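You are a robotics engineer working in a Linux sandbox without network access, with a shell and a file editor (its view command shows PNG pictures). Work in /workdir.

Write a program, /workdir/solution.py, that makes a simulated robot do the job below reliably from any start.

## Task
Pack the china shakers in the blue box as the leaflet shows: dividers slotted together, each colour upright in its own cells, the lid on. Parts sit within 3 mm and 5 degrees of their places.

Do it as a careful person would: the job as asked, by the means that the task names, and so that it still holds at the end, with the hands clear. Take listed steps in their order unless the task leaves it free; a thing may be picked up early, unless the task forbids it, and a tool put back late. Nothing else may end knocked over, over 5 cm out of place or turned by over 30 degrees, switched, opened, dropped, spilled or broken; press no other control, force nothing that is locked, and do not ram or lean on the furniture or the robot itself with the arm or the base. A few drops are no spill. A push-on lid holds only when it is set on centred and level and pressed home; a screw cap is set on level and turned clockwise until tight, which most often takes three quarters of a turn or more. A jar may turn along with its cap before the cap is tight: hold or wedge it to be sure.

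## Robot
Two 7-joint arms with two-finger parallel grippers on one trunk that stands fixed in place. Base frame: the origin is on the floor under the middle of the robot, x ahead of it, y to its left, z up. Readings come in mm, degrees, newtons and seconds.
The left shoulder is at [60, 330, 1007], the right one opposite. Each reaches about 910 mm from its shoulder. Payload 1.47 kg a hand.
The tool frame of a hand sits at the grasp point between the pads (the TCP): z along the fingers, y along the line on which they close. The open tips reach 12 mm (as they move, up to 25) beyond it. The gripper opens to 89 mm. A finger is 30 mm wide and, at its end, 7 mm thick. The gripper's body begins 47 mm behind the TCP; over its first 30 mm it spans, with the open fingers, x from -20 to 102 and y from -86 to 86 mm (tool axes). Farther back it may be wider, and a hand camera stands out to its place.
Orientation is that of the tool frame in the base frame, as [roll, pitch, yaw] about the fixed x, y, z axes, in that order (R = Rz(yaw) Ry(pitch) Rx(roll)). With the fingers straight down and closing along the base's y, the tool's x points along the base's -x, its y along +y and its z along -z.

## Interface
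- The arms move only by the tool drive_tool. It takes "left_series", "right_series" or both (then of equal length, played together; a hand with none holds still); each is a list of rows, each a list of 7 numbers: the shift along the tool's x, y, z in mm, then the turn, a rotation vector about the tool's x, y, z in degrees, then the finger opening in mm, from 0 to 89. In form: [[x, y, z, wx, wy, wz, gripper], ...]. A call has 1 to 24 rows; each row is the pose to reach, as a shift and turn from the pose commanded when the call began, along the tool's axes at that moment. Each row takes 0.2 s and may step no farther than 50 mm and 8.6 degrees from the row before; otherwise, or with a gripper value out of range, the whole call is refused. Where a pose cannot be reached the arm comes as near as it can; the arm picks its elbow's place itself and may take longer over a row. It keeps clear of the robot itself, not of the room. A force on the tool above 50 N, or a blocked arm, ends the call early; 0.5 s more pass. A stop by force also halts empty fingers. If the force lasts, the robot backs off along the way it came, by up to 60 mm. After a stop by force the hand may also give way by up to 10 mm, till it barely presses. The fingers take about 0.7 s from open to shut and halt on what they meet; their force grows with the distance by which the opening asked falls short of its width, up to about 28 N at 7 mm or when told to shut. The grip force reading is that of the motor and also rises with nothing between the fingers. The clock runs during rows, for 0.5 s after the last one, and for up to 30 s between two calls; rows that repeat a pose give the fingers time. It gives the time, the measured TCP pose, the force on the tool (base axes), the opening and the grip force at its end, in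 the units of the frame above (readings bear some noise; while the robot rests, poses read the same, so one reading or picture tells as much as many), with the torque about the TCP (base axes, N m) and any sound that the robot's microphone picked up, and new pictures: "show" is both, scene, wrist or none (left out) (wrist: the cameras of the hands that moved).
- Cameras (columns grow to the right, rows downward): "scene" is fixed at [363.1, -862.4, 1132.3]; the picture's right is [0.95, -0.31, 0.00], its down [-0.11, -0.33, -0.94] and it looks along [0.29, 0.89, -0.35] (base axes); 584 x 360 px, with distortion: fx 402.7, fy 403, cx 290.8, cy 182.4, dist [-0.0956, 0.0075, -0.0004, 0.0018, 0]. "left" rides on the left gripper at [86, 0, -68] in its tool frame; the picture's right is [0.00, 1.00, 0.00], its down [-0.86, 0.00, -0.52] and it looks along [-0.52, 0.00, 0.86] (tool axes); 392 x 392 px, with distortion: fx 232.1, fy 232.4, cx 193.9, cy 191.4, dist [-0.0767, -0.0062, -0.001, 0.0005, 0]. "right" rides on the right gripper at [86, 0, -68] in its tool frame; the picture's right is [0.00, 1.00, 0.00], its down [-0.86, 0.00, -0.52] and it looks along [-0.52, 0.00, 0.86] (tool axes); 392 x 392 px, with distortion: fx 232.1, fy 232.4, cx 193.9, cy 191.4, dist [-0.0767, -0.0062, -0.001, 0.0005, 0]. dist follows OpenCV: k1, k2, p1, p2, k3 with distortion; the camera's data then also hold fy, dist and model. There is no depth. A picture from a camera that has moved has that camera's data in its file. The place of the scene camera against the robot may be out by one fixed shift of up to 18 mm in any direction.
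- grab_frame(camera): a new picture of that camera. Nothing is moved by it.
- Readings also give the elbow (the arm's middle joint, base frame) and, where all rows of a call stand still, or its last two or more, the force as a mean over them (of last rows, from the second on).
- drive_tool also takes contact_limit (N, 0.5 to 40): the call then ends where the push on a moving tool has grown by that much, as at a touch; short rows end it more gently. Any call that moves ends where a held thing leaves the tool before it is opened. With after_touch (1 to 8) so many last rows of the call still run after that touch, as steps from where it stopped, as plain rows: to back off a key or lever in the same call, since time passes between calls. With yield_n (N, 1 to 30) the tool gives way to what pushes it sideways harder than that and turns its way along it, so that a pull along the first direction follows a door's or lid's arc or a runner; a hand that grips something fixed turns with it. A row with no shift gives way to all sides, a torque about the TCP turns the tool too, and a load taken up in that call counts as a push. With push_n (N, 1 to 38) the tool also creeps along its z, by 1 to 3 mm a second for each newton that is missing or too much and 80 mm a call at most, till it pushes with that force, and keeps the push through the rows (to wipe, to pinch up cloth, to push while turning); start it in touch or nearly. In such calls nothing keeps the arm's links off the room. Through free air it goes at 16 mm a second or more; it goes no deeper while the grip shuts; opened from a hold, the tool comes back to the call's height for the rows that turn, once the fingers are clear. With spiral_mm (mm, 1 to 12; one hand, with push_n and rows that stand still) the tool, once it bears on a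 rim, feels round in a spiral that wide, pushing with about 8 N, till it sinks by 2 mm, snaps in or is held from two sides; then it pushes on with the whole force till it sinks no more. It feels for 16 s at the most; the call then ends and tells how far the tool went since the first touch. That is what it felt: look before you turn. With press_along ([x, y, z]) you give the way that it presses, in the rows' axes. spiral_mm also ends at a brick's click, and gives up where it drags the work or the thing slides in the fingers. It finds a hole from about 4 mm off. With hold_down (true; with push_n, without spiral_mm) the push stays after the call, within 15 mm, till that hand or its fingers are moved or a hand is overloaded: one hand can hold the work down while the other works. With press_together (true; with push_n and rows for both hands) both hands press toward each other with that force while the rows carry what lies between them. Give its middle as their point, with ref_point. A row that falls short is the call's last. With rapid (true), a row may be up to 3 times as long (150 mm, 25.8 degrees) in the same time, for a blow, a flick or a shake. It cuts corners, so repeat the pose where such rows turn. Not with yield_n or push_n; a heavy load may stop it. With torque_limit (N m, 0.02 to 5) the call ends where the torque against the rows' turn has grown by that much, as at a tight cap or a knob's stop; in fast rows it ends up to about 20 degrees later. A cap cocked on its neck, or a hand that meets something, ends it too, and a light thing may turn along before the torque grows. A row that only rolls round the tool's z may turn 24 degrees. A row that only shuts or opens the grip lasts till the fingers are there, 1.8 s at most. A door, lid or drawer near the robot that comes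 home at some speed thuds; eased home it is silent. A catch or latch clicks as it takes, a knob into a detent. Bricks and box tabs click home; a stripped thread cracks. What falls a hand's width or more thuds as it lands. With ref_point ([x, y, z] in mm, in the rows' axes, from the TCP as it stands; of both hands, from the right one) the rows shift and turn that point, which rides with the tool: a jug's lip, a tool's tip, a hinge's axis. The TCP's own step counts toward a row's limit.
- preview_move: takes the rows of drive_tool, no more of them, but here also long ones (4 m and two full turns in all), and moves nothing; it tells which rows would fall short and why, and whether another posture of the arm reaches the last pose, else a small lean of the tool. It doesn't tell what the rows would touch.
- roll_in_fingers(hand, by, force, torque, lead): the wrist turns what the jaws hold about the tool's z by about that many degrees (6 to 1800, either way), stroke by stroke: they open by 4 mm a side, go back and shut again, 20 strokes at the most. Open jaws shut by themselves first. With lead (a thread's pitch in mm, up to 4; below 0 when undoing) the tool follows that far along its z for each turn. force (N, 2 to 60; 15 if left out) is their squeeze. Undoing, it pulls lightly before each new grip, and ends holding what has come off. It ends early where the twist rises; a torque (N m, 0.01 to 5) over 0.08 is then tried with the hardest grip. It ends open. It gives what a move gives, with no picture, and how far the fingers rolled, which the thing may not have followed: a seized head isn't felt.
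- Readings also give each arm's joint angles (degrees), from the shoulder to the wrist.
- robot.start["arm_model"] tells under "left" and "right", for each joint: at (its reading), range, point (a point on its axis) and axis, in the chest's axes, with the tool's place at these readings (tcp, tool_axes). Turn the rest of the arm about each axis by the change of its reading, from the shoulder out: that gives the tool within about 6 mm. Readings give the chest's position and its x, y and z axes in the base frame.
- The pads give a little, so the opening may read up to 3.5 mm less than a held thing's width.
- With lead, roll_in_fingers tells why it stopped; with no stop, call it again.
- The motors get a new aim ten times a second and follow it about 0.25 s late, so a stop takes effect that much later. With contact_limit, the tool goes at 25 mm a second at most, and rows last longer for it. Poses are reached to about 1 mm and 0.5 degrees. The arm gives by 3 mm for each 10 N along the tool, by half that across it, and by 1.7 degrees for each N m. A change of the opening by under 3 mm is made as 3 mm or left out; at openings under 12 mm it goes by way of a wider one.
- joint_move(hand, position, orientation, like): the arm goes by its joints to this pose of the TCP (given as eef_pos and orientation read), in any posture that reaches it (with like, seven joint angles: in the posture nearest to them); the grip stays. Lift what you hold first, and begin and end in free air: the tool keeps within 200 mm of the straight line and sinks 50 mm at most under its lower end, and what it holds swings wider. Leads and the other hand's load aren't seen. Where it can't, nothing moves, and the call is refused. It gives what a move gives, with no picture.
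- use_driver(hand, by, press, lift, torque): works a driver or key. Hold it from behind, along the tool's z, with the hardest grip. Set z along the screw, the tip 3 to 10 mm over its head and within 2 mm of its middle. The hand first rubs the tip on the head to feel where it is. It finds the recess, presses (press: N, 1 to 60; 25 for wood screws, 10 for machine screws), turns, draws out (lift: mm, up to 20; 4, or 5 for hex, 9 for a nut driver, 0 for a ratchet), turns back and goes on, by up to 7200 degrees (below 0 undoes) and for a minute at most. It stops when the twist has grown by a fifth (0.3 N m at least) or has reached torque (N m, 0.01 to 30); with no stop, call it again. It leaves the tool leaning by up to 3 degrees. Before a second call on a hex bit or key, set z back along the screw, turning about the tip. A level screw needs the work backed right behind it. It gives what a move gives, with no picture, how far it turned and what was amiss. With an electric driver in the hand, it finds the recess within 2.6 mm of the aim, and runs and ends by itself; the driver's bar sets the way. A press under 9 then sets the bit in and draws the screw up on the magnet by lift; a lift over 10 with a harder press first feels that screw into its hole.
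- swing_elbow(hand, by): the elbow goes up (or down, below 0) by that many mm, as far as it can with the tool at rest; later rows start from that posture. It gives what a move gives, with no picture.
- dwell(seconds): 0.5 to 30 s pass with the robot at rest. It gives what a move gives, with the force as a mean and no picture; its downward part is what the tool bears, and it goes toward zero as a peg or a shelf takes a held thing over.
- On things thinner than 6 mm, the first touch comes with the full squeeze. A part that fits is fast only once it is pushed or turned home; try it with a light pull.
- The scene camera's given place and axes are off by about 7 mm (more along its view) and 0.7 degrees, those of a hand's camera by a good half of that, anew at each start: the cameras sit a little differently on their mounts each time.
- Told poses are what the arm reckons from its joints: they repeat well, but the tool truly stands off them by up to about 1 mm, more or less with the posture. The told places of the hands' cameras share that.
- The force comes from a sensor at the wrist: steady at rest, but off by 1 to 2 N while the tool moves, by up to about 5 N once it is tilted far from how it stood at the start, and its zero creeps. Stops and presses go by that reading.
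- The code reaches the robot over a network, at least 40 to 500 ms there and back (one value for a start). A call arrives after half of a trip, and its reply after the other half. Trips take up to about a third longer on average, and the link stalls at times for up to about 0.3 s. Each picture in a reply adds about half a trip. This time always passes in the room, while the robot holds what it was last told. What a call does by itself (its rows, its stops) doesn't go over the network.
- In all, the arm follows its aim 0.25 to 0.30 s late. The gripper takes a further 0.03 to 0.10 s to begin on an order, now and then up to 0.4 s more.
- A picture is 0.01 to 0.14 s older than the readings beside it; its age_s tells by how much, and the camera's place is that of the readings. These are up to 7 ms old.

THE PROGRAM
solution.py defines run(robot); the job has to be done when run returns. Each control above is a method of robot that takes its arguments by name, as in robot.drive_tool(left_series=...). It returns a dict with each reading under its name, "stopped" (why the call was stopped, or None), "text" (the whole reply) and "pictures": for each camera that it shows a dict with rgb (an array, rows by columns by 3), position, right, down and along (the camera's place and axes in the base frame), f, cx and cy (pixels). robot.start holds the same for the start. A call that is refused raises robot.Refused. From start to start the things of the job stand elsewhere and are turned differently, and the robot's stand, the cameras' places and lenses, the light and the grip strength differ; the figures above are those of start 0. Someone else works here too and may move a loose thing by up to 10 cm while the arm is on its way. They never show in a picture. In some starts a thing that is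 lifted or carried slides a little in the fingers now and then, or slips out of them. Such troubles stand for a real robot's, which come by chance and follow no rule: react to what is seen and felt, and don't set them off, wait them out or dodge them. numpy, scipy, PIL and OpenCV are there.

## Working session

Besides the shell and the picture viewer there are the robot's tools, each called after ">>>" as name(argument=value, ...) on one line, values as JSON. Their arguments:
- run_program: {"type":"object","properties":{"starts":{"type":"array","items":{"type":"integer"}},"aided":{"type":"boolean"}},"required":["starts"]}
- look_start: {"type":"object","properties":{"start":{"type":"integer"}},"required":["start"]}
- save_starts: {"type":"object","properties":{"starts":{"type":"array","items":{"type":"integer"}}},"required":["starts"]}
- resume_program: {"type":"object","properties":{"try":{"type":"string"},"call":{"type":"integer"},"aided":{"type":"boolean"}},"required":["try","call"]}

Start 0 reads:
t: 0.0
left_eef_pos: [552.3, 205.1, 989.0]
left_orientation: [-180.0, 0.0, 180.0]
left_ft_force: [0.0, 0.0, 0.0]
left_wrist_torque: [0.0, 0.0, 0.0]
left_finger_gap: 88.9
left_grasp_force: 0.0
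left_joint angles: [123.8, -33.3, -93.1, 103.5, -34.3, 77.0, -141.2]
left_elbow: [193.9, 436.1, 1249.9]
right_eef_pos: [419.9, -194.7, 1071.0]
right_orientation: [-180.0, 0.1, 180.0]
right_ft_force: [0.0, 0.0, 0.0]
right_wrist_torque: [0.0, 0.0, 0.0]
right_finger_gap: 88.9
right_grasp_force: 0.1
right_joint angles: [81.3, -30.1, -46.7, 117.5, -21.6, 84.5, -139.2]
right_elbow: [79.9, -450.1, 1279.1]
chest position: [-0.0, 0.0, 1007.0]
chest axes: [[1.0, 0.0004, 0.0], [-0.0004, 1.0, 0.0], [0.0, 0.0, 1.0]]
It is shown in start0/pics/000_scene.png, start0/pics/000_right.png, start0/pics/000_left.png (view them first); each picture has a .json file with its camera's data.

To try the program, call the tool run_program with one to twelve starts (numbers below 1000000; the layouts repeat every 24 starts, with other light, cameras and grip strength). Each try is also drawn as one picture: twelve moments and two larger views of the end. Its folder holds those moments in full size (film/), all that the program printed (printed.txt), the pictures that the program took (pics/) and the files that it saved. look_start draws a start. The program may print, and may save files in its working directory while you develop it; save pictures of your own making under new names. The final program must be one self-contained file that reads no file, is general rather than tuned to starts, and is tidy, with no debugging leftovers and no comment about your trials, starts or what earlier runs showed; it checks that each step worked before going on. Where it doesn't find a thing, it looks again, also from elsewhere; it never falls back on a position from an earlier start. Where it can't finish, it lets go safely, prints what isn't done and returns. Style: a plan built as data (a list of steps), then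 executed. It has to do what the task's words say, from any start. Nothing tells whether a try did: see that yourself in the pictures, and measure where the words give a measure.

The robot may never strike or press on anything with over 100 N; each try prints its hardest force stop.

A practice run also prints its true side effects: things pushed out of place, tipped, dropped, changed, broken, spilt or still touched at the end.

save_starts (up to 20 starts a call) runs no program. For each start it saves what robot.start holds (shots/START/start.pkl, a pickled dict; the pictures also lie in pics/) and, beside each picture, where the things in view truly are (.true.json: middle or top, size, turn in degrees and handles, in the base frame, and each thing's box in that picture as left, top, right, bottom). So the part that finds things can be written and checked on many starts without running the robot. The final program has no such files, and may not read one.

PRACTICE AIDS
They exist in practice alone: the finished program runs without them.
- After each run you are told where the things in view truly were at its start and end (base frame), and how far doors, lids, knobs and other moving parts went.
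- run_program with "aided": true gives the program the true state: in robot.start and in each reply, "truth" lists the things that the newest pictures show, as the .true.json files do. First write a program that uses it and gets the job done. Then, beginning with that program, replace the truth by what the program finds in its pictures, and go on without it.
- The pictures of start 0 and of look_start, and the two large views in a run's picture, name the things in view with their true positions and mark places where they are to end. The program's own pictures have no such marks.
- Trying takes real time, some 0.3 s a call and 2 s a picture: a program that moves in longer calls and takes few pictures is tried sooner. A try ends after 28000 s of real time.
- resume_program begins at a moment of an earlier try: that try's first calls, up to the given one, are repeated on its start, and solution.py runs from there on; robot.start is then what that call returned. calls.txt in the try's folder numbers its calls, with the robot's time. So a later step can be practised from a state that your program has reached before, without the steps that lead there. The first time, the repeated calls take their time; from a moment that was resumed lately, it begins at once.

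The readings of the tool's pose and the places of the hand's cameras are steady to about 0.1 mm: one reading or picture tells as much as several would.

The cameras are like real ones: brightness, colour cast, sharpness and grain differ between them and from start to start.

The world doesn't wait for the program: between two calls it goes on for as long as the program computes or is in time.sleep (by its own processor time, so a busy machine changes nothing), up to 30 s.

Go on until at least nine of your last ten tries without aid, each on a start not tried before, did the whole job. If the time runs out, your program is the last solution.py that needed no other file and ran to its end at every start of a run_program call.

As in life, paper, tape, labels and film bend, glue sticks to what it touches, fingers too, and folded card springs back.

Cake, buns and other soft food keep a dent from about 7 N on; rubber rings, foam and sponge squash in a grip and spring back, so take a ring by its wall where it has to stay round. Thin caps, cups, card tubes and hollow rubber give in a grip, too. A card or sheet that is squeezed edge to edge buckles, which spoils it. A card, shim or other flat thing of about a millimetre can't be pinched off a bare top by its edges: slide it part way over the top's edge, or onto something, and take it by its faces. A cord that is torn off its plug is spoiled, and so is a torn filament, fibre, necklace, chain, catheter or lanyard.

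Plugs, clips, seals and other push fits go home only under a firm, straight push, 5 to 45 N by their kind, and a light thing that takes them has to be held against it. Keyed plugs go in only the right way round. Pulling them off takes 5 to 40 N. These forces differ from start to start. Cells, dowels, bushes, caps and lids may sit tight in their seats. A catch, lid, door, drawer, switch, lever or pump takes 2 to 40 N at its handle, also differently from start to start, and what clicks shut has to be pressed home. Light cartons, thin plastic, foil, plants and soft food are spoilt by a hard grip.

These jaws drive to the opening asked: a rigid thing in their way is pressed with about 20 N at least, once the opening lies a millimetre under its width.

```bash
cd /workdir; ls -laR . | head -50; cat start0/pics/*.json; nproc; free -g; python3 -c "import cv2, scipy, numpy; print(cv2.__version__, scipy.__version__, numpy.__version__)"; pip list 2>/dev/null
```

```text
.:
total 16
drwxr-xr-x  4 agent agent 4096 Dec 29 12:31 .
drwxr-xr-x 22 root  root  4096 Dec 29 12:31 ..
drwxr-xr-x  2 agent agent 4096 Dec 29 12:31 pics
drwxr-xr-x  3 agent agent 4096 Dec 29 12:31 start0

./pics:
total 8
drwxr-xr-x 2 agent agent 4096 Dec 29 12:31 .
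drwxr-xr-x 4 agent agent 4096 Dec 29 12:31 ..

./start0:
total 12
drwxr-xr-x 3 agent agent 4096 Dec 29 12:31 .
drwxr-xr-x 4 agent agent 4096 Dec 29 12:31 ..
drwxr-xr-x 2 agent agent 4096 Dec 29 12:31 pics

./start0/pics:
total 784
drwxr-xr-x 2 agent agent   4096 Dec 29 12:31 .
drwxr-xr-x 3 agent agent   4096 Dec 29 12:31 ..
-rw-r--r-- 1 agent agent    272 Jan  1  1970 000_left.json
-rw-r--r-- 1 agent agent 249177 Jan  1  1970 000_left.png
-rw-r--r-- 1 agent agent    275 Jan  1  1970 000_right.json
-rw-r--r-- 1 agent agent 223975 Jan  1  1970 000_right.png
-rw-r--r-- 1 agent agent    273 Jan  1  1970 000_scene.json
-rw-r--r-- 1 agent agent 305363 Jan  1  1970 000_scene.png
{"position": [467.0, 204.5, 1056.7], "right": [0.0002, 1.0, 0.0003], "down": [0.8557, -0.0003, 0.5175], "along": [0.5175, 0.0001, -0.8557], "f": 232.1, "cx": 193.9, "cy": 191.4, "fy": 232.4, "dist": [-0.0767, -0.0062, -0.001, 0.0005, 0], "model": "radial", "age_s": 0.042}{"position": [334.1, -196.5, 1139.2], "right": [-0.0005, 1.0, -0.0006], "down": [0.8553, 0.0007, 0.5182], "along": [0.5182, -0.0003, -0.8553], "f": 232.1, "cx": 193.9, "cy": 191.4, "fy": 232.4, "dist": [-0.0767, -0.0062, -0.001, 0.0005, 0], "model": "radial", "age_s": 0.028}{"position": [363.1, -862.4, 1132.3], "right": [0.9514, -0.308, 0.0], "down": [-0.1078, -0.3329, -0.9368], "along": [0.2885, 0.8912, -0.35], "f": 402.7, "cx": 290.8, "cy": 182.4, "fy": 403.0, "dist": [-0.0956, 0.0075, -0.0004, 0.0018, 0], "model": "radial", "age_s": 0.032}2
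               total        used        free      shared  buff/cache   available
Mem:               3           0           3           0           0           3
Swap:              0           0           0
4.12.0 1.16.1 2.3.5
```

View /workdir/start0/pics/000_scene.png

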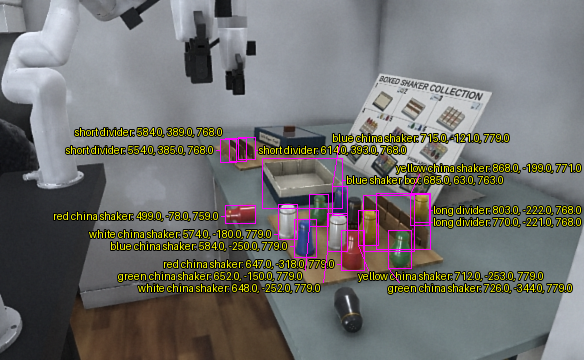

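View /workdir/start0/pics/000_right.png

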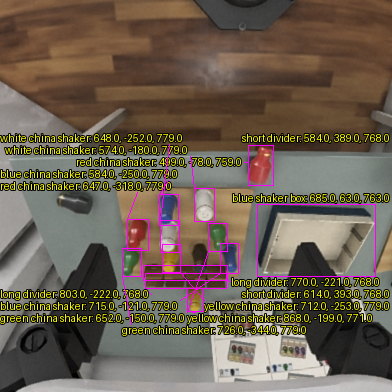

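View /workdir/start0/pics/000_left.png

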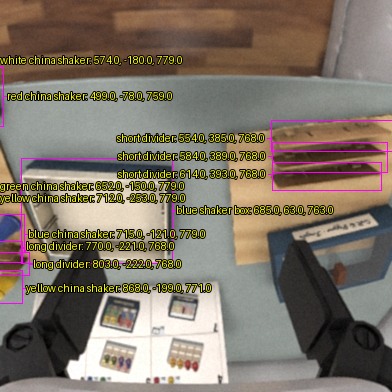

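>>> save_starts(starts=[0,1,2,3,4,5,6,7,8,9,10,11])

```text
shots/0: start.pkl, pics/000_scene.true.json, pics/000_right.true.json, pics/000_left.true.json
shots/1: start.pkl, pics/000_scene.true.json, pics/000_right.true.json, pics/000_left.true.json
shots/2: start.pkl, pics/000_scene.true.json, pics/000_right.true.json, pics/000_left.true.json
shots/3: start.pkl, pics/000_scene.true.json, pics/000_right.true.json, pics/000_left.true.json
shots/4: start.pkl, pics/000_scene.true.json, pics/000_right.true.json, pics/000_left.true.json
shots/5: start.pkl, pics/000_scene.true.json, pics/000_right.true.json, pics/000_left.true.json
shots/6: start.pkl, pics/000_scene.true.json, pics/000_right.true.json, pics/000_left.true.json
shots/7: start.pkl, pics/000_scene.true.json, pics/000_right.true.json, pics/000_left.true.json
shots/8: start.pkl, pics/000_scene.true.json, pics/000_right.true.json, pics/000_left.true.json
shots/9: start.pkl, pics/000_scene.true.json, pics/000_right.true.json, pics/000_left.true.json
shots/10: start.pkl, pics/000_scene.true.json, pics/000_right.true.json, pics/000_left.true.json
shots/11: start.pkl, pics/000_scene.true.json, pics/000_right.true.json, pics/000_left.true.json
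```

>>> look_start(start=1)

```text
t: 0.0
left_eef_pos: [443.3, 132.9, 1009.4]
left_orientation: [-180.0, 0.0, -179.9]
left_ft_force: [0.0, 0.0, 0.0]
left_wrist_torque: [0.0, 0.0, 0.0]
left_finger_gap: 88.7
left_grasp_force: 0.1
left_joint angles: [42.0, -9.0, -13.9, 119.4, -2.3, 69.4, -150.8]
left_elbow: [72.0, 336.0, 1304.0]
right_eef_pos: [348.1, -608.1, 1050.9]
right_orientation: [-179.9, -0.1, -179.8]
right_ft_force: [0.0, 0.0, 0.0]
right_wrist_torque: [0.0, 0.0, 0.0]
right_finger_gap: 88.7
right_grasp_force: 0.1
right_joint angles: [-53.4, -15.5, 8.3, 119.0, 2.1, 76.3, 133.9]
right_elbow: [49.1, -302.9, 1303.0]
chest position: [0.1, -0.0, 1007.0]
chest axes: [[1.0, 0.0004, 0.0], [-0.0004, 1.0, 0.0], [0.0, 0.0, 1.0]]
pictures: runs/002_start1/pics/000_scene.png, runs/002_start1/pics/000_right.png, runs/002_start1/pics/000_left.png
```

```bash
cd /workdir; ls shots/0 shots/0/pics; cat shots/0/pics/000_scene.true.json; echo; python3 -c "
import pickle
s=pickle.load(open('shots/0/start.pkl','rb'))
for k,v in s.items():
    if k=='pictures':
        for c,p in v.items(): print(c,{a:(b if a!='rgb' else b.shape) for a,b in p.items()})
    else: print(k,':',v)
"
```

```text
shots/0:
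pics
start.pkl

shots/0/pics:
000_left.json
000_left.png
000_left.true.json
000_right.json
000_right.png
000_right.true.json
000_scene.json
000_scene.png
000_scene.true.json
{"time_s": 0.0, "things": [{"name": "blue shaker box", "centre": [685.0, 63.0, 763.0], "size": [210.0, 162.0, 46.0], "yaw": 86.0, "tilt": 0, "foot_top_z": [740.0, 786.0], "box": [262, 158, 342, 208]}, {"name": "long divider", "centre": [770.0, -221.0, 768.0], "size": [194.0, 3.0, 40.0], "yaw": -91.0, "tilt": 0, "foot_top_z": [748.0, 788.0], "box": [363, 195, 414, 251]}, {"name": "long divider", "centre": [803.0, -222.0, 768.0], "size": [194.0, 3.0, 40.0], "yaw": -91.0, "tilt": 0, "foot_top_z": [748.0, 788.0], "box": [376, 193, 430, 249]}, {"name": "short divider", "centre": [554.0, 385.0, 768.0], "size": [146.0, 3.0, 40.0], "yaw": -82.0, "tilt": 0, "foot_top_z": [748.0, 788.0], "box": [220, 139, 236, 162]}, {"name": "short divider", "centre": [584.0, 389.0, 768.0], "size": [146.0, 3.0, 40.0], "yaw": -82.0, "tilt": 0, "foot_top_z": [748.0, 788.0], "box": [229, 138, 246, 161]}, {"name": "short divider", "centre": [614.0, 393.0, 768.0], "size": [146.0, 3.0, 40.0], "yaw": -82.0, "tilt": 0, "foot_top_z": [748.0, 788.0], "box": [238, 137, 255, 159]}, {"name": "red china shaker", "centre": [647.0, -318.0, 779.0], "size": [38.0, 38.0, 62.0], "yaw": -91.0, "tilt": 0, "foot_top_z": [748.0, 810.0], "box": [341, 230, 364, 270]}, {"name": "red china shaker", "centre": [499.0, -78.0, 759.0], "size": [38.0, 38.0, 62.0], "yaw": 84.0, "tilt": 90, "foot_top_z": [732.0, 786.0], "box": [225, 205, 255, 223]}, {"name": "yellow china shaker", "centre": [712.0, -253.0, 779.0], "size": [38.0, 38.0, 62.0], "yaw": -91.0, "tilt": 0, "foot_top_z": [748.0, 810.0], "box": [358, 210, 378, 245]}, {"name": "yellow china shaker", "centre":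 [868.0, -199.0, 771.0], "size": [38.0, 38.0, 62.0], "yaw": -88.0, "tilt": 0, "foot_top_z": [740.0, 802.0], "box": [410, 194, 429, 225]}, {"name": "blue china shaker", "centre": [584.0, -250.0, 779.0], "size": [38.0, 38.0, 62.0], "yaw": -91.0, "tilt": 0, "foot_top_z": [748.0, 810.0], "box": [294, 219, 316, 257]}, {"name": "blue china shaker", "centre": [715.0, -121.0, 779.0], "size": [38.0, 38.0, 62.0], "yaw": -91.0, "tilt": 0, "foot_top_z": [748.0, 810.0], "box": [332, 186, 347, 215]}, {"name": "green china shaker", "centre": [652.0, -150.0, 779.0], "size": [39.0, 39.0, 62.0], "yaw": 161.0, "tilt": 0, "foot_top_z": [748.0, 810.0], "box": [309, 194, 328, 226]}, {"name": "green china shaker", "centre": [726.0, -344.0, 779.0], "size": [39.0, 39.0, 62.0], "yaw": -169.0, "tilt": 0, "foot_top_z": [748.0, 810.0], "box": [388, 230, 411, 268]}, {"name": "white china shaker", "centre": [574.0, -180.0, 779.0], "size": [38.0, 38.0, 62.0], "yaw": 158.0, "tilt": 0, "foot_top_z": [748.0, 810.0], "box": [278, 204, 297, 239]}, {"name": "white china shaker", "centre": [648.0, -252.0, 779.0], "size": [38.0, 38.0, 62.0], "yaw": -91.0, "tilt": 0, "foot_top_z": [748.0, 810.0], "box": [327, 213, 347, 251]}]}
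stopped : None
text : t: 0.0
left_eef_pos: [552.3, 205.1, 989.0]
left_orientation: [-180.0, 0.0, 180.0]
left_ft_force: [0.0, 0.0, 0.0]
left_wrist_torque: [0.0, 0.0, 0.0]
left_finger_gap: 88.9
left_grasp_force: 0.0
left_joint angles: [123.8, -33.3, -93.1, 103.5, -34.3, 77.0, -141.2]
left_elbow: [193.9, 436.1, 1249.9]
right_eef_pos: [419.9, -194.7, 1071.0]
right_orientation: [-180.0, 0.1, 180.0]
right_ft_force: [0.0, 0.0, 0.0]
right_wrist_torque: [0.0, 0.0, 0.0]
right_finger_gap: 88.9
right_grasp_force: 0.1
right_joint angles: [81.3, -30.1, -46.7, 117.5, -21.6, 84.5, -139.2]
right_elbow: [79.9, -450.1, 1279.1]
chest position: [-0.0, 0.0, 1007.0]
chest axes: [[1.0, 0.0004, 0.0], [-0.0004, 1.0, 0.0], [0.0, 0.0, 1.0]]
t : 0.0
left_eef_pos : [552.3, 205.1, 989.0]
left_orientation : [-180.0, 0.0, 180.0]
left_ft_force : [0.0, 0.0, 0.0]
left_wrist_torque : [0.0, 0.0, 0.0]
left_finger_gap : 88.9
left_grasp_force : 0.0
left_joint angles : [123.8, -33.3, -93.1, 103.5, -34.3, 77.0, -141.2]
left_elbow : [193.9, 436.1, 1249.9]
right_eef_pos : [419.9, -194.7, 1071.0]
right_orientation : [-180.0, 0.1, 180.0]
right_ft_force : [0.0, 0.0, 0.0]
right_wrist_torque : [0.0, 0.0, 0.0]
right_finger_gap : 88.9
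right_grasp_force : 0.1
right_joint angles : [81.3, -30.1, -46.7, 117.5, -21.6, 84.5, -139.2]
right_elbow : [79.9, -450.1, 1279.1]
chest position : [-0.0, 0.0, 1007.0]
chest axes : [[1.0, 0.0004, 0.0], [-0.0004, 1.0, 0.0], [0.0, 0.0, 1.0]]
scene {'position': array([ 363.1, -862.4, 1132.3]), 'right': array([ 0.9514, -0.308 ,  0.    ]), 'down': array([-0.1078, -0.3329, -0.9368]), 'along': array([ 0.2885,  0.8912, -0.35  ]), 'f': 402.7, 'cx': 290.8, 'cy': 182.4, 'fy': 403.0, 'dist': array([-0.0956,  0.0075, -0.0004,  0.0018,  0.    ]), 'model': 'radial', 'age_s': 0.032, 'rgb': (360, 584, 3)}
right {'position': array([ 334.1, -196.5, 1139.2]), 'right': array([-5.e-04,  1.e+00, -6.e-04]), 'down': array([8.553e-01, 7.000e-04, 5.182e-01]), 'along': array([ 5.182e-01, -3.000e-04, -8.553e-01]), 'f': 232.1, 'cx': 193.9, 'cy': 191.4, 'fy': 232.4, 'dist': array([-0.0767, -0.0062, -0.001 ,  0.0005,  0.    ]), 'model': 'radial', 'age_s': 0.028, 'rgb': (392, 392, 3)}
left {'position': array([ 467. ,  204.5, 1056.7]), 'right': array([2.e-04, 1.e+00, 3.e-04]), 'down': array([ 8.557e-01, -3.000e-04,  5.175e-01]), 'along': array([ 5.175e-01,  1.000e-04, -8.557e-01]), 'f': 232.1, 'cx': 193.9, 'cy': 191.4, 'fy': 232.4, 'dist': array([-0.0767, -0.0062, -0.001 ,  0.0005,  0.    ]), 'model': 'radial', 'age_s': 0.042, 'rgb': (392, 392, 3)}
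arm_model : {'left': {'at': [123.84, -33.29, -93.14, 103.53, -34.25, 77.02, -141.23], 'range': [[-175.0, 175.0], [-116.0, 118.0], [-175.0, 175.0], [-3.0, 181.0], [-175.0, 175.0], [-95.0, 178.0], [-175.0, 175.0]], 'point': [[60.0, 330.0, 0.0], [60.0, 330.0, 0.0], [149.5, 463.6, 244.9], [194.4, 436.4, 243.3], [493.1, 252.3, 228.8], [493.1, 252.3, 228.8], [552.4, 204.8, 131.8]], 'axis': [[0.0, 0.0, -1.0], [0.8306, -0.5568, 0.0], [-0.3056, -0.4559, -0.8359], [0.4193, 0.7238, -0.548], [-0.7597, 0.6102, 0.2247], [0.6263, 0.7796, 0.0005], [-0.0001, -0.0005, 1.0]], 'slides': [False, False, False, False, False, False, False], 'tcp': [552.4, 204.9, -18.0], 'tool_axes': [[-1.0, 0.0001, -0.0001], [0.0001, 1.0, 0.0005], [0.0001, 0.0005, -1.0]]}, 'right': {'at': [81.27, -30.09, -46.75, 117.51, -21.56, 84.51, -139.2], 'range': [[-175.0, 175.0], [-116.0, 118.0], [-175.0, 175.0], [-3.0, 181.0], [-175.0, 175.0], [-95.0, 178.0], [-175.0, 175.0]], 'point': [[60.0, -330.0, 0.0], [60.0, -330.0, 0.0], [37.7, -475.2, 253.5], [80.2, -450.2, 271.6], [362.0, -244.4, 310.8], [362.0, -244.4, 310.8], [419.7, -194.8, 213.8]], 'axis': [[0.0, 0.0, 1.0], [-0.9884, 0.1518, 0.0], [-0.0761, -0.4955, 0.8653], [-0.5816, 0.7269, 0.3651], [0.7535, 0.6506, -0.095], [-0.6536, 0.7569, -0.0008], [0.001, -0.0002, -1.0]], 'slides': [False, False, False, False, False, False, False], 'tcp': [419.8, -194.8, 64.0], 'tool_axes': [[-1.0, -0.0002, -0.001], [-0.0002, 1.0, -0.0002], [0.001, -0.0002, -1.0]]}}
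```

View /workdir/runs/002_start1/pics/000_scene.png

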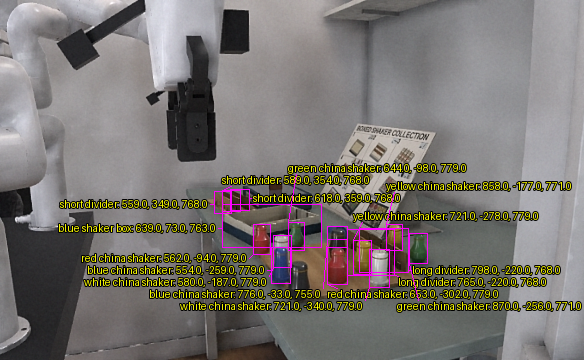

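>>> save_starts(starts=[12,13,14,15,16,17,18,19,20,21,22,23])

```text
shots/12: start.pkl, pics/000_scene.true.json, pics/000_right.true.json, pics/000_left.true.json
shots/13: start.pkl, pics/000_scene.true.json, pics/000_right.true.json, pics/000_left.true.json
shots/14: start.pkl, pics/000_scene.true.json, pics/000_right.true.json, pics/000_left.true.json
shots/15: start.pkl, pics/000_scene.true.json, pics/000_right.true.json, pics/000_left.true.json
start 16: the simulator could not run this start; take another
shots/17: start.pkl, pics/000_scene.true.json, pics/000_right.true.json, pics/000_left.true.json
shots/18: start.pkl, pics/000_scene.true.json, pics/000_right.true.json, pics/000_left.true.json
shots/19: start.pkl, pics/000_scene.true.json, pics/000_right.true.json, pics/000_left.true.json
shots/20: start.pkl, pics/000_scene.true.json, pics/000_right.true.json, pics/000_left.true.json
shots/21: start.pkl, pics/000_scene.true.json, pics/000_right.true.json, pics/000_left.true.json
shots/22: start.pkl, pics/000_scene.true.json, pics/000_right.true.json, pics/000_left.true.json
shots/23: start.pkl, pics/000_scene.true.json, pics/000_right.true.json, pics/000_left.true.json
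```

```bash
cd /workdir; mkdir -p v; python3 -c "
import cv2, numpy as np
im=cv2.imread('shots/0/pics/000_scene.png')
cv2.imwrite('v/a.png',cv2.resize(im[60:350,200:510],None,fx=4.5,fy=4.5,interpolation=cv2.INTER_CUBIC))
a=cv2.imread('shots/0/pics/000_left.png');b=cv2.imread('shots/0/pics/000_right.png')
cv2.imwrite('v/b.png',cv2.resize(np.hstack([b,a]),None,fx=2.4,fy=2.4,interpolation=cv2.INTER_CUBIC))
"
```

```text
(no output)
```

View /workdir/v/a.png

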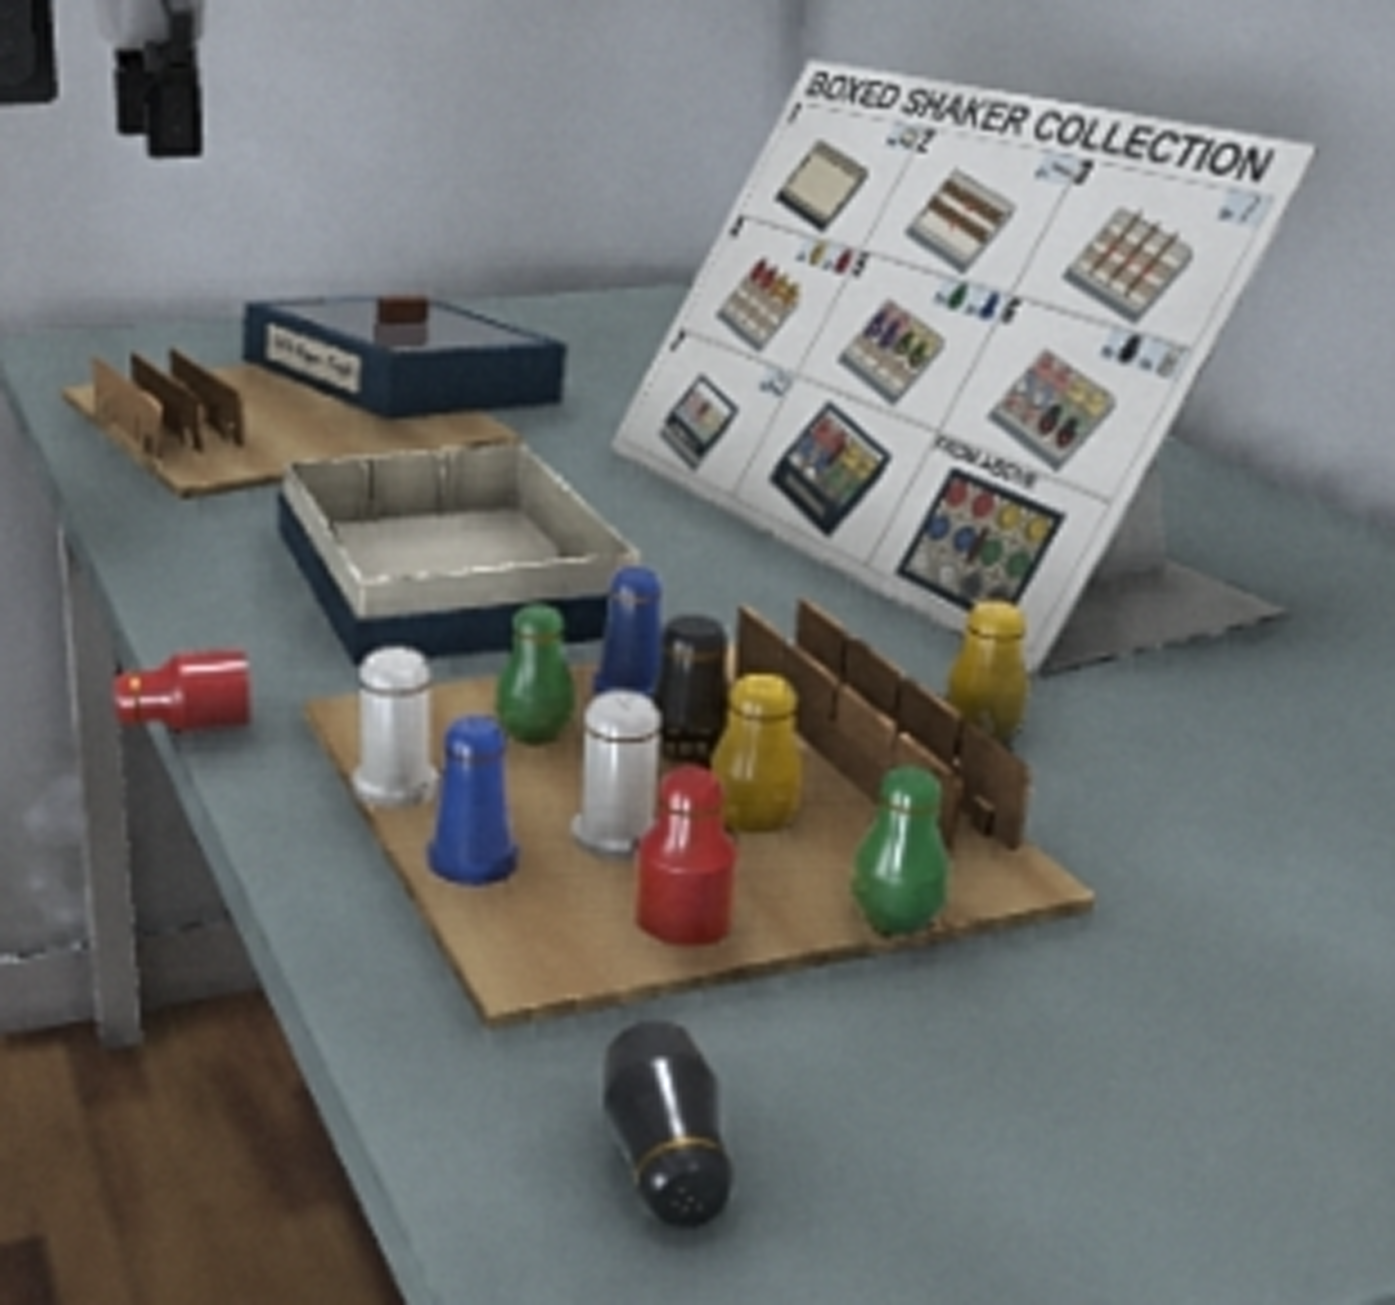

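View /workdir/v/b.png

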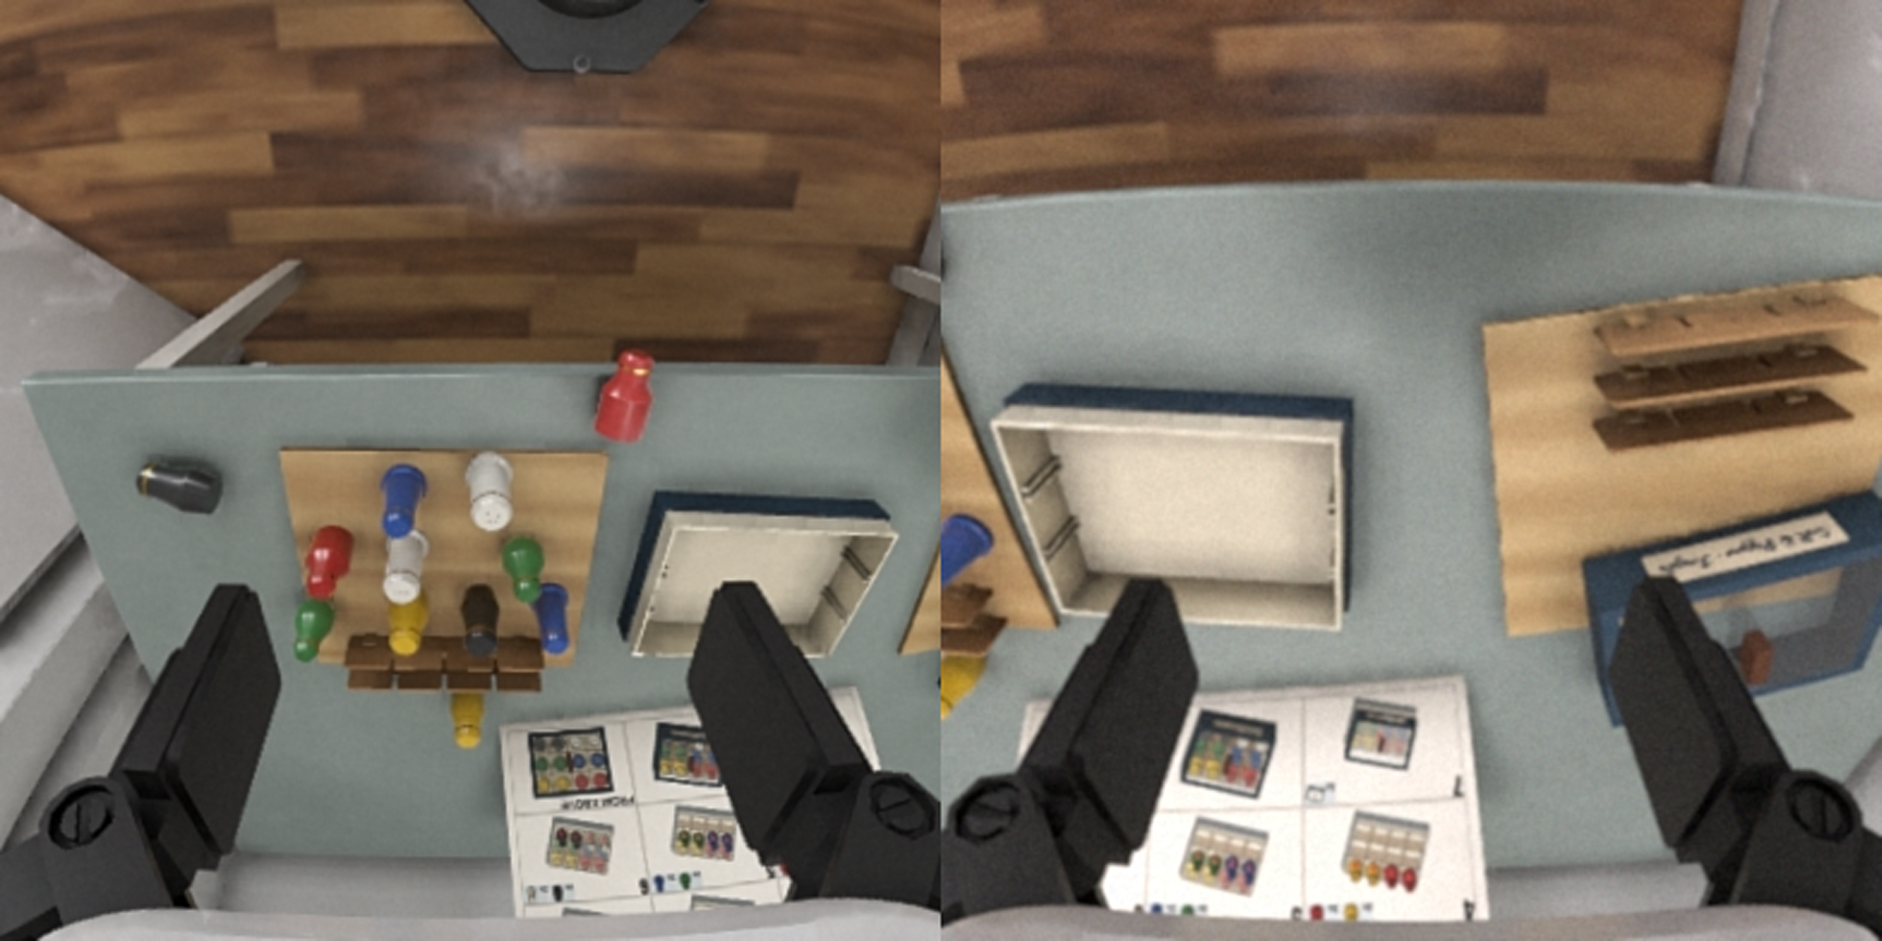

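```bash
cd /workdir; cat > t.py <<'E'
import json,glob,os,pickle
for s in range(24):
    if not os.path.exists(f'shots/{s}/start.pkl'): continue
    T={}
    for c in ['scene','left','right']:
        for t in json.load(open(f'shots/{s}/pics/000_{c}.true.json'))['things']:
            T[(t['name'],tuple(t['centre']))]=t
    st=pickle.load(open(f'shots/{s}/start.pkl','rb'))
    print('==',s,st['left_eef_pos'],st['right_eef_pos'],st['chest position'],st['pictures']['scene']['position'])
    o=[]
    for k in sorted(T):
        t=T[k]; n=t['name'].replace(' china shaker','').replace(' divider','').replace('blue shaker ','')
        o.append(f"{n}{tuple(int(x) for x in t['centre'])}"+(f"y{t['yaw']:.0f}" if 'china' not in t['name'] or t['tilt'] else '')+(f"T{t['tilt']}" if t['tilt'] else ''))
    print('  ',' '.join(o).replace(', ',','))
E
python3 t.py
python3 -c "
import cv2, numpy as np,os
for g,ss in enumerate([range(0,12),[12,13,14,15,17,18,19,20,21,22,23,0]]):
    ims=[]
    for s in ss:
        im=cv2.imread(f'shots/{s}/pics/000_scene.png'); cv2.putText(im,str(s),(5,25),0,0.9,(0,255,255),2); ims.append(im)
    cv2.imwrite(f'v/g{g}.png',np.vstack([np.hstack(ims[i:i+3]) for i in range(0,12,3)]))
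"
```

```text
== 0 [552.3, 205.1, 989.0] [419.9, -194.7, 1071.0] [-0.0, 0.0, 1007.0] [ 363.1 -862.4 1132.3]
   blue(584,-250,779) blue(715,-121,779) box(685,63,763)y86 green(652,-150,779) green(726,-344,779) long(770,-221,768)y-91 long(803,-222,768)y-91 red(499,-78,759)y84T90 red(647,-318,779) short(554,385,768)y-82 short(584,389,768)y-82 short(614,393,768)y-82 white(574,-180,779) white(648,-252,779) yellow(712,-253,779) yellow(868,-199,771)
== 1 [443.3, 132.9, 1009.4] [348.1, -608.1, 1050.9] [0.1, -0.0, 1007.0] [  284.1 -1040.1  1083.5]
   blue(554,-259,779) blue(776,-33,755)y179T97 box(639,73,763)y15 green(644,-98,779) green(870,-256,771) long(765,-220,768)y-90 long(798,-220,768)y-90 red(562,-94,779) red(653,-302,779) short(559,349,768)y-80 short(589,354,768)y-80 short(618,359,768)y-80 white(580,-187,779) white(721,-340,779) yellow(721,-278,779) yellow(858,-177,771)
== 2 [430.6, 474.5, 995.5] [461.1, 35.7, 1017.3] [0.1, 0.2, 1007.1] [ 482.1 -456.1 1118.1]
   blue(596,365,775)y51T17 blue(647,151,779) box(465,467,763)y159 green(597,289,779) green(801,181,779) long(752,307,768)y-44 long(775,330,768)y-44 red(512,251,779) red(739,151,779) short(181,605,768)y-48 short(204,625,768)y-48 short(226,645,768)y-48 white(599,197,779) white(691,197,779) yellow(748,261,779) yellow(825,399,771)
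== 3 [353.3, 169.2, 1092.7] [353.2, -602.7, 1029.6] [0.1, 0.0, 1007.0] [ -538.6 -1996.   1302.2]
   blue(538,-237,779) blue(717,-73,775)y-65T16 box(647,79,763)y92 green(612,-98,779) green(679,-323,779) long(743,-229,768)y-94 long(776,-231,768)y-94 red(546,-109,779) red(875,-305,771) short(560,390,768)y-90 short(590,390,768)y-90 short(620,390,768)y-90 white(561,-182,779) white(596,-295,779) yellow(625,-187,779) yellow(684,-258,779)
== 4 [417.3, 200.2, 1080.7] [356.5, -599.7, 1088.2] [0.0, 0.0, 1007.1] [  207.9 -1003.5  1098.2]
   blue(566,-246,779) blue(689,-70,779) box(637,84,763)y-165 green(617,-108,779) green(700,-299,779) long(747,-195,768)y-84 long(780,-192,768)y-84 red(553,-114,779) red(846,-308,771) short(567,389,768)y-91 short(597,389,768)y-91 short(627,388,768)y-91 white(560,-180,779) white(630,-240,779) yellow(694,-233,779) yellow(861,-231,771)
== 5 [364.3, 143.6, 1081.7] [561.8, -223.1, 989.3] [-0.0, -0.1, 1007.0] [ 215.2 -688.6 1145.7]
   blue(571,-255,779) blue(703,-127,779) box(656,80,763)y-30 green(639,-125,779) green(716,-250,779) long(757,-227,768)y-91 long(790,-228,768)y-91 red(575,-123,779) red(634,-323,779) short(560,376,768)y-88 short(590,376,768)y-88 short(620,377,768)y-88 white(573,-189,779) white(718,-183,779) yellow(637,-191,779) yellow(840,-272,771)
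== 6 [374.5, 115.4, 1073.6] [352.3, -604.0, 1060.8] [0.1, -0.2, 1007.1] [ 383.4 -211.3 1954.9]
   blue(534,-260,775)y7T18 blue(708,-121,779) box(711,89,763)y81 green(644,-121,779) green(708,-319,779) long(765,-220,768)y-90 long(798,-220,768)y-90 red(580,-121,779) red(644,-319,779) short(567,378,768)y-89 short(597,378,768)y-89 short(627,378,768)y-89 white(580,-187,779) white(728,-261,779) yellow(638,-222,779) yellow(869,-259,771)
== 7 [425.0, 182.1, 1015.4] [346.9, -609.6, 1033.3] [-0.1, -0.1, 1006.9] [  355.2 -1059.7  1087.1]
   blue(580,-253,779) blue(708,-121,779) box(658,72,763)y-41 green(650,-130,779) green(874,-161,771) long(765,-220,768)y-90 long(798,-220,768)y-90 red(641,-353,779) red(641,-280,779) short(542,360,768)y-87 short(572,361,768)y-87 short(602,363,768)y-87 white(580,-187,779) white(873,-260,771) yellow(644,-187,779) yellow(723,-283,779)
== 8 [432.6, 164.7, 1072.7] [402.7, -227.7, 1056.9] [-0.0, 0.0, 1007.1] [ 134.5 -775.4 1190.7]
   blue(549,-241,779) blue(712,-135,779) box(635,94,763)y122 green(621,-306,779) green(656,-93,779) long(748,-243,768)y-102 long(781,-250,768)y-102 red(539,-312,779) red(872,-252,771) short(553,391,768)y-88 short(583,392,768)y-88 short(613,393,768)y-88 white(574,-174,779) white(623,-252,779) yellow(636,-187,779) yellow(870,-320,771)
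== 9 [428.4, 176.0, 1075.3] [349.9, -606.3, 1087.2] [-0.0, -0.0, 1006.9] [ -84.9 -787.2 1219.4]
   blue(733,-52,755)y163T97 blue(791,-92,775)y77T15 box(635,79,763)y93 green(658,-103,779) green(694,-339,779) long(758,-244,768)y-94 long(791,-247,768)y-94 red(588,-104,779) red(630,-335,779) short(566,369,768)y-87 short(595,371,768)y-87 short(625,373,768)y-87 white(552,-188,779) white(635,-269,779) yellow(626,-190,779) yellow(708,-265,779)
== 10 [371.2, 124.9, 1073.7] [410.2, -214.0, 1093.6] [-0.1, -0.1, 1007.1] [  239.2 -1039.2  1326.7]
   blue(580,-253,779) blue(708,-121,779) box(704,62,763)y-65 green(644,-147,779) green(708,-319,779) long(765,-220,768)y-90 long(798,-220,768)y-90 red(532,-84,775)y-154T16 red(644,-319,779) short(564,349,768)y-86 short(594,351,768)y-86 short(624,354,768)y-86 white(530,-194,775)y-119T15 white(650,-217,779) yellow(862,-194,771) yellow(870,-272,771)
== 11 [397.0, 236.0, 1081.4] [491.2, -110.6, 1019.7] [0.0, 0.0, 1006.8] [ 150.3 -726.  1115.8]
   blue(566,-219,779) blue(703,-47,779) box(644,158,763)y-86 green(656,21,756)y144T102 green(854,-161,771) long(765,-170,768)y-90 long(798,-170,768)y-90 red(508,2,759)y-131T90 red(696,-292,779) short(560,440,768)y-90 short(590,440,768)y-90 short(620,440,768)y-90 white(644,-203,779) white(795,-353,757)y6T94 yellow(644,-137,779) yellow(708,-203,779)
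== 12 [413.7, 206.7, 1069.5] [377.4, -574.6, 1071.5] [-0.1, 0.0, 1006.9] [ -14.2 -781.3 1266.5]
   blue(530,-209,775)y-28T15 blue(642,8,755)y-167T97 box(632,154,763)y-77 green(557,38,756)y-169T102 green(869,-243,771) long(765,-170,768)y-90 long(798,-170,768)y-90 red(569,-98,779) red(862,-148,771) short(554,439,768)y-85 short(584,442,768)y-85 short(614,444,768)y-85 white(644,-203,779) white(769,21,757)y-158T94 yellow(644,-137,779) yellow(707,-227,779)
== 13 [451.0, 204.9, 995.0] [357.3, -598.0, 1086.9] [-0.1, -0.0, 1006.9] [ -93.1 -748.8 1311. ]
   blue(566,-228,779) blue(696,-97,779) box(605,97,763)y-98 green(568,-97,779) green(694,-295,779) long(752,-197,768)y-91 long(785,-197,768)y-91 red(630,-295,779) red(819,-76,771) short(553,381,768)y-79 short(583,387,768)y-79 short(612,392,768)y-79 white(567,-162,779) white(671,-233,779) yellow(631,-163,779) yellow(849,-258,771)
== 14 [483.7, 265.3, 1007.3] [446.1, -672.6, 991.4] [-0.0, 0.1, 1007.0] [ -25.5 -888.7 1092.8]
   blue(580,-253,779) blue(730,-39,755)y-1T97 box(597,113,763)y105 green(639,-17,756)y-9T100 green(851,-241,771) long(765,-220,768)y-90 long(798,-220,768)y-90 red(562,-104,779) red(848,-163,771) short(547,386,768)y-90 short(577,386,768)y-90 short(607,386,768)y-90 white(580,-187,779) white(719,-330,779) yellow(652,-210,779) yellow(708,-253,779)
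== 15 [388.0, 252.3, 1075.5] [441.2, -141.5, 1041.8] [-0.1, 0.1, 1007.1] [ 178.7 -587.1 1070. ]
   blue(554,-146,779) blue(685,23,775)y57T16 box(678,191,763)y69 green(649,-49,779) green(689,-242,779) long(763,-132,768)y-91 long(796,-133,768)y-91 red(549,23,775)y-179T18 red(854,-58,771) short(569,520,768)y-101 short(599,514,768)y-101 short(628,509,768)y-101 white(557,-77,779) white(641,-163,779) yellow(705,-164,779) yellow(858,-116,771)
== 17 [368.5, 132.6, 1080.6] [418.6, -197.3, 1082.0] [-0.0, -0.0, 1007.0] [ 366.2 -759.3 1079.4]
   blue(566,-261,779) blue(699,-134,779) box(610,67,763)y-86 green(645,-61,769)y-34T53 green(691,-331,779) long(752,-235,768)y-92 long(785,-236,768)y-92 red(571,-129,779) red(627,-329,779) short(559,359,768)y-81 short(588,364,768)y-81 short(618,368,768)y-81 white(568,-195,779) white(630,-263,779) yellow(632,-197,779) yellow(694,-266,779)
== 18 [433.9, 160.4, 1018.0] [331.4, -624.6, 1005.1] [0.0, 0.1, 1006.9] [ -347.  -2060.   1573.4]
   blue(580,-253,779) blue(743,-86,779) box(709,77,763)y91 green(561,-328,779) green(869,-243,771) long(765,-220,768)y-90 long(798,-220,768)y-90 red(566,-87,779) red(684,-324,779) short(553,341,768)y-82 short(583,345,768)y-82 short(612,349,768)y-82 white(563,-174,779) white(644,-253,779) yellow(634,-183,779) yellow(695,-200,779)
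== 19 [359.9, 153.4, 1083.3] [407.9, -218.6, 1067.9] [0.0, 0.1, 1007.1] [ 161.4 -653.4 1185.8]
   blue(533,-282,775)y-140T17 blue(760,-66,775)y-150T16 box(667,93,763)y-90 green(644,-121,779) green(708,-319,779) long(765,-220,768)y-90 long(798,-220,768)y-90 red(580,-121,779) red(644,-319,779) short(569,393,768)y-88 short(599,394,768)y-88 short(629,395,768)y-88 white(580,-187,779) white(701,-258,779) yellow(644,-187,779) yellow(862,-278,771)
== 20 [467.9, 258.9, 992.2] [443.8, -675.5, 1034.0] [0.0, 0.0, 1007.1] [ 418.  -127.2 1945.5]
   blue(557,-254,779) blue(790,-405,755)y5T97 box(674,96,763)y108 green(691,-38,765)y76T65 green(708,-319,779) long(765,-220,768)y-90 long(798,-220,768)y-90 red(509,-43,759)y-136T90 red(644,-319,779) short(560,390,768)y-90 short(590,390,768)y-90 short(620,390,768)y-90 white(580,-187,779) white(644,-253,779) yellow(644,-187,779) yellow(708,-253,779)
== 21 [364.9, 143.7, 1086.0] [352.3, -603.4, 1049.4] [0.0, -0.1, 1007.0] [ -404.4 -2040.3  1465.9]
   blue(580,-253,779) blue(708,-121,779) box(671,68,763)y-143 green(644,-121,779) green(708,-319,779) long(765,-220,768)y-90 long(798,-220,768)y-90 red(580,-121,779) red(644,-319,779) short(560,390,768)y-90 short(590,390,768)y-90 short(620,390,768)y-90 white(554,-176,779) white(644,-253,779) yellow(706,-182,779) yellow(862,-166,771)
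== 22 [439.3, 145.9, 1008.7] [443.1, -676.1, 1010.2] [0.1, -0.0, 1007.2] [ -182.3 -1201.   1170.6]
   blue(580,-253,779) blue(703,-66,775)y-76T16 box(646,136,763)y16 green(644,-121,779) green(708,-319,779) long(765,-220,768)y-90 long(798,-220,768)y-90 red(534,-344,775)y113T19 red(847,-302,771) short(566,405,768)y-90 short(596,405,768)y-90 short(626,405,768)y-90 white(580,-187,779) white(720,-248,779) yellow(694,-181,779) yellow(870,-241,771)
== 23 [404.7, 224.9, 1030.8] [442.1, -677.1, 984.4] [0.2, 0.0, 1006.9] [ -31.4 -822.8 1287.3]
   blue(543,-245,779) blue(790,-77,775)y-174T18 box(636,102,763)y-50 green(693,-320,779) green(711,-116,779) long(757,-226,768)y-94 long(790,-229,768)y-94 red(574,-81,779) red(629,-259,779) short(550,410,768)y-94 short(580,408,768)y-94 short(610,406,768)y-94 white(580,-151,779) white(857,-272,771) yellow(649,-192,779) yellow(698,-255,779)
```

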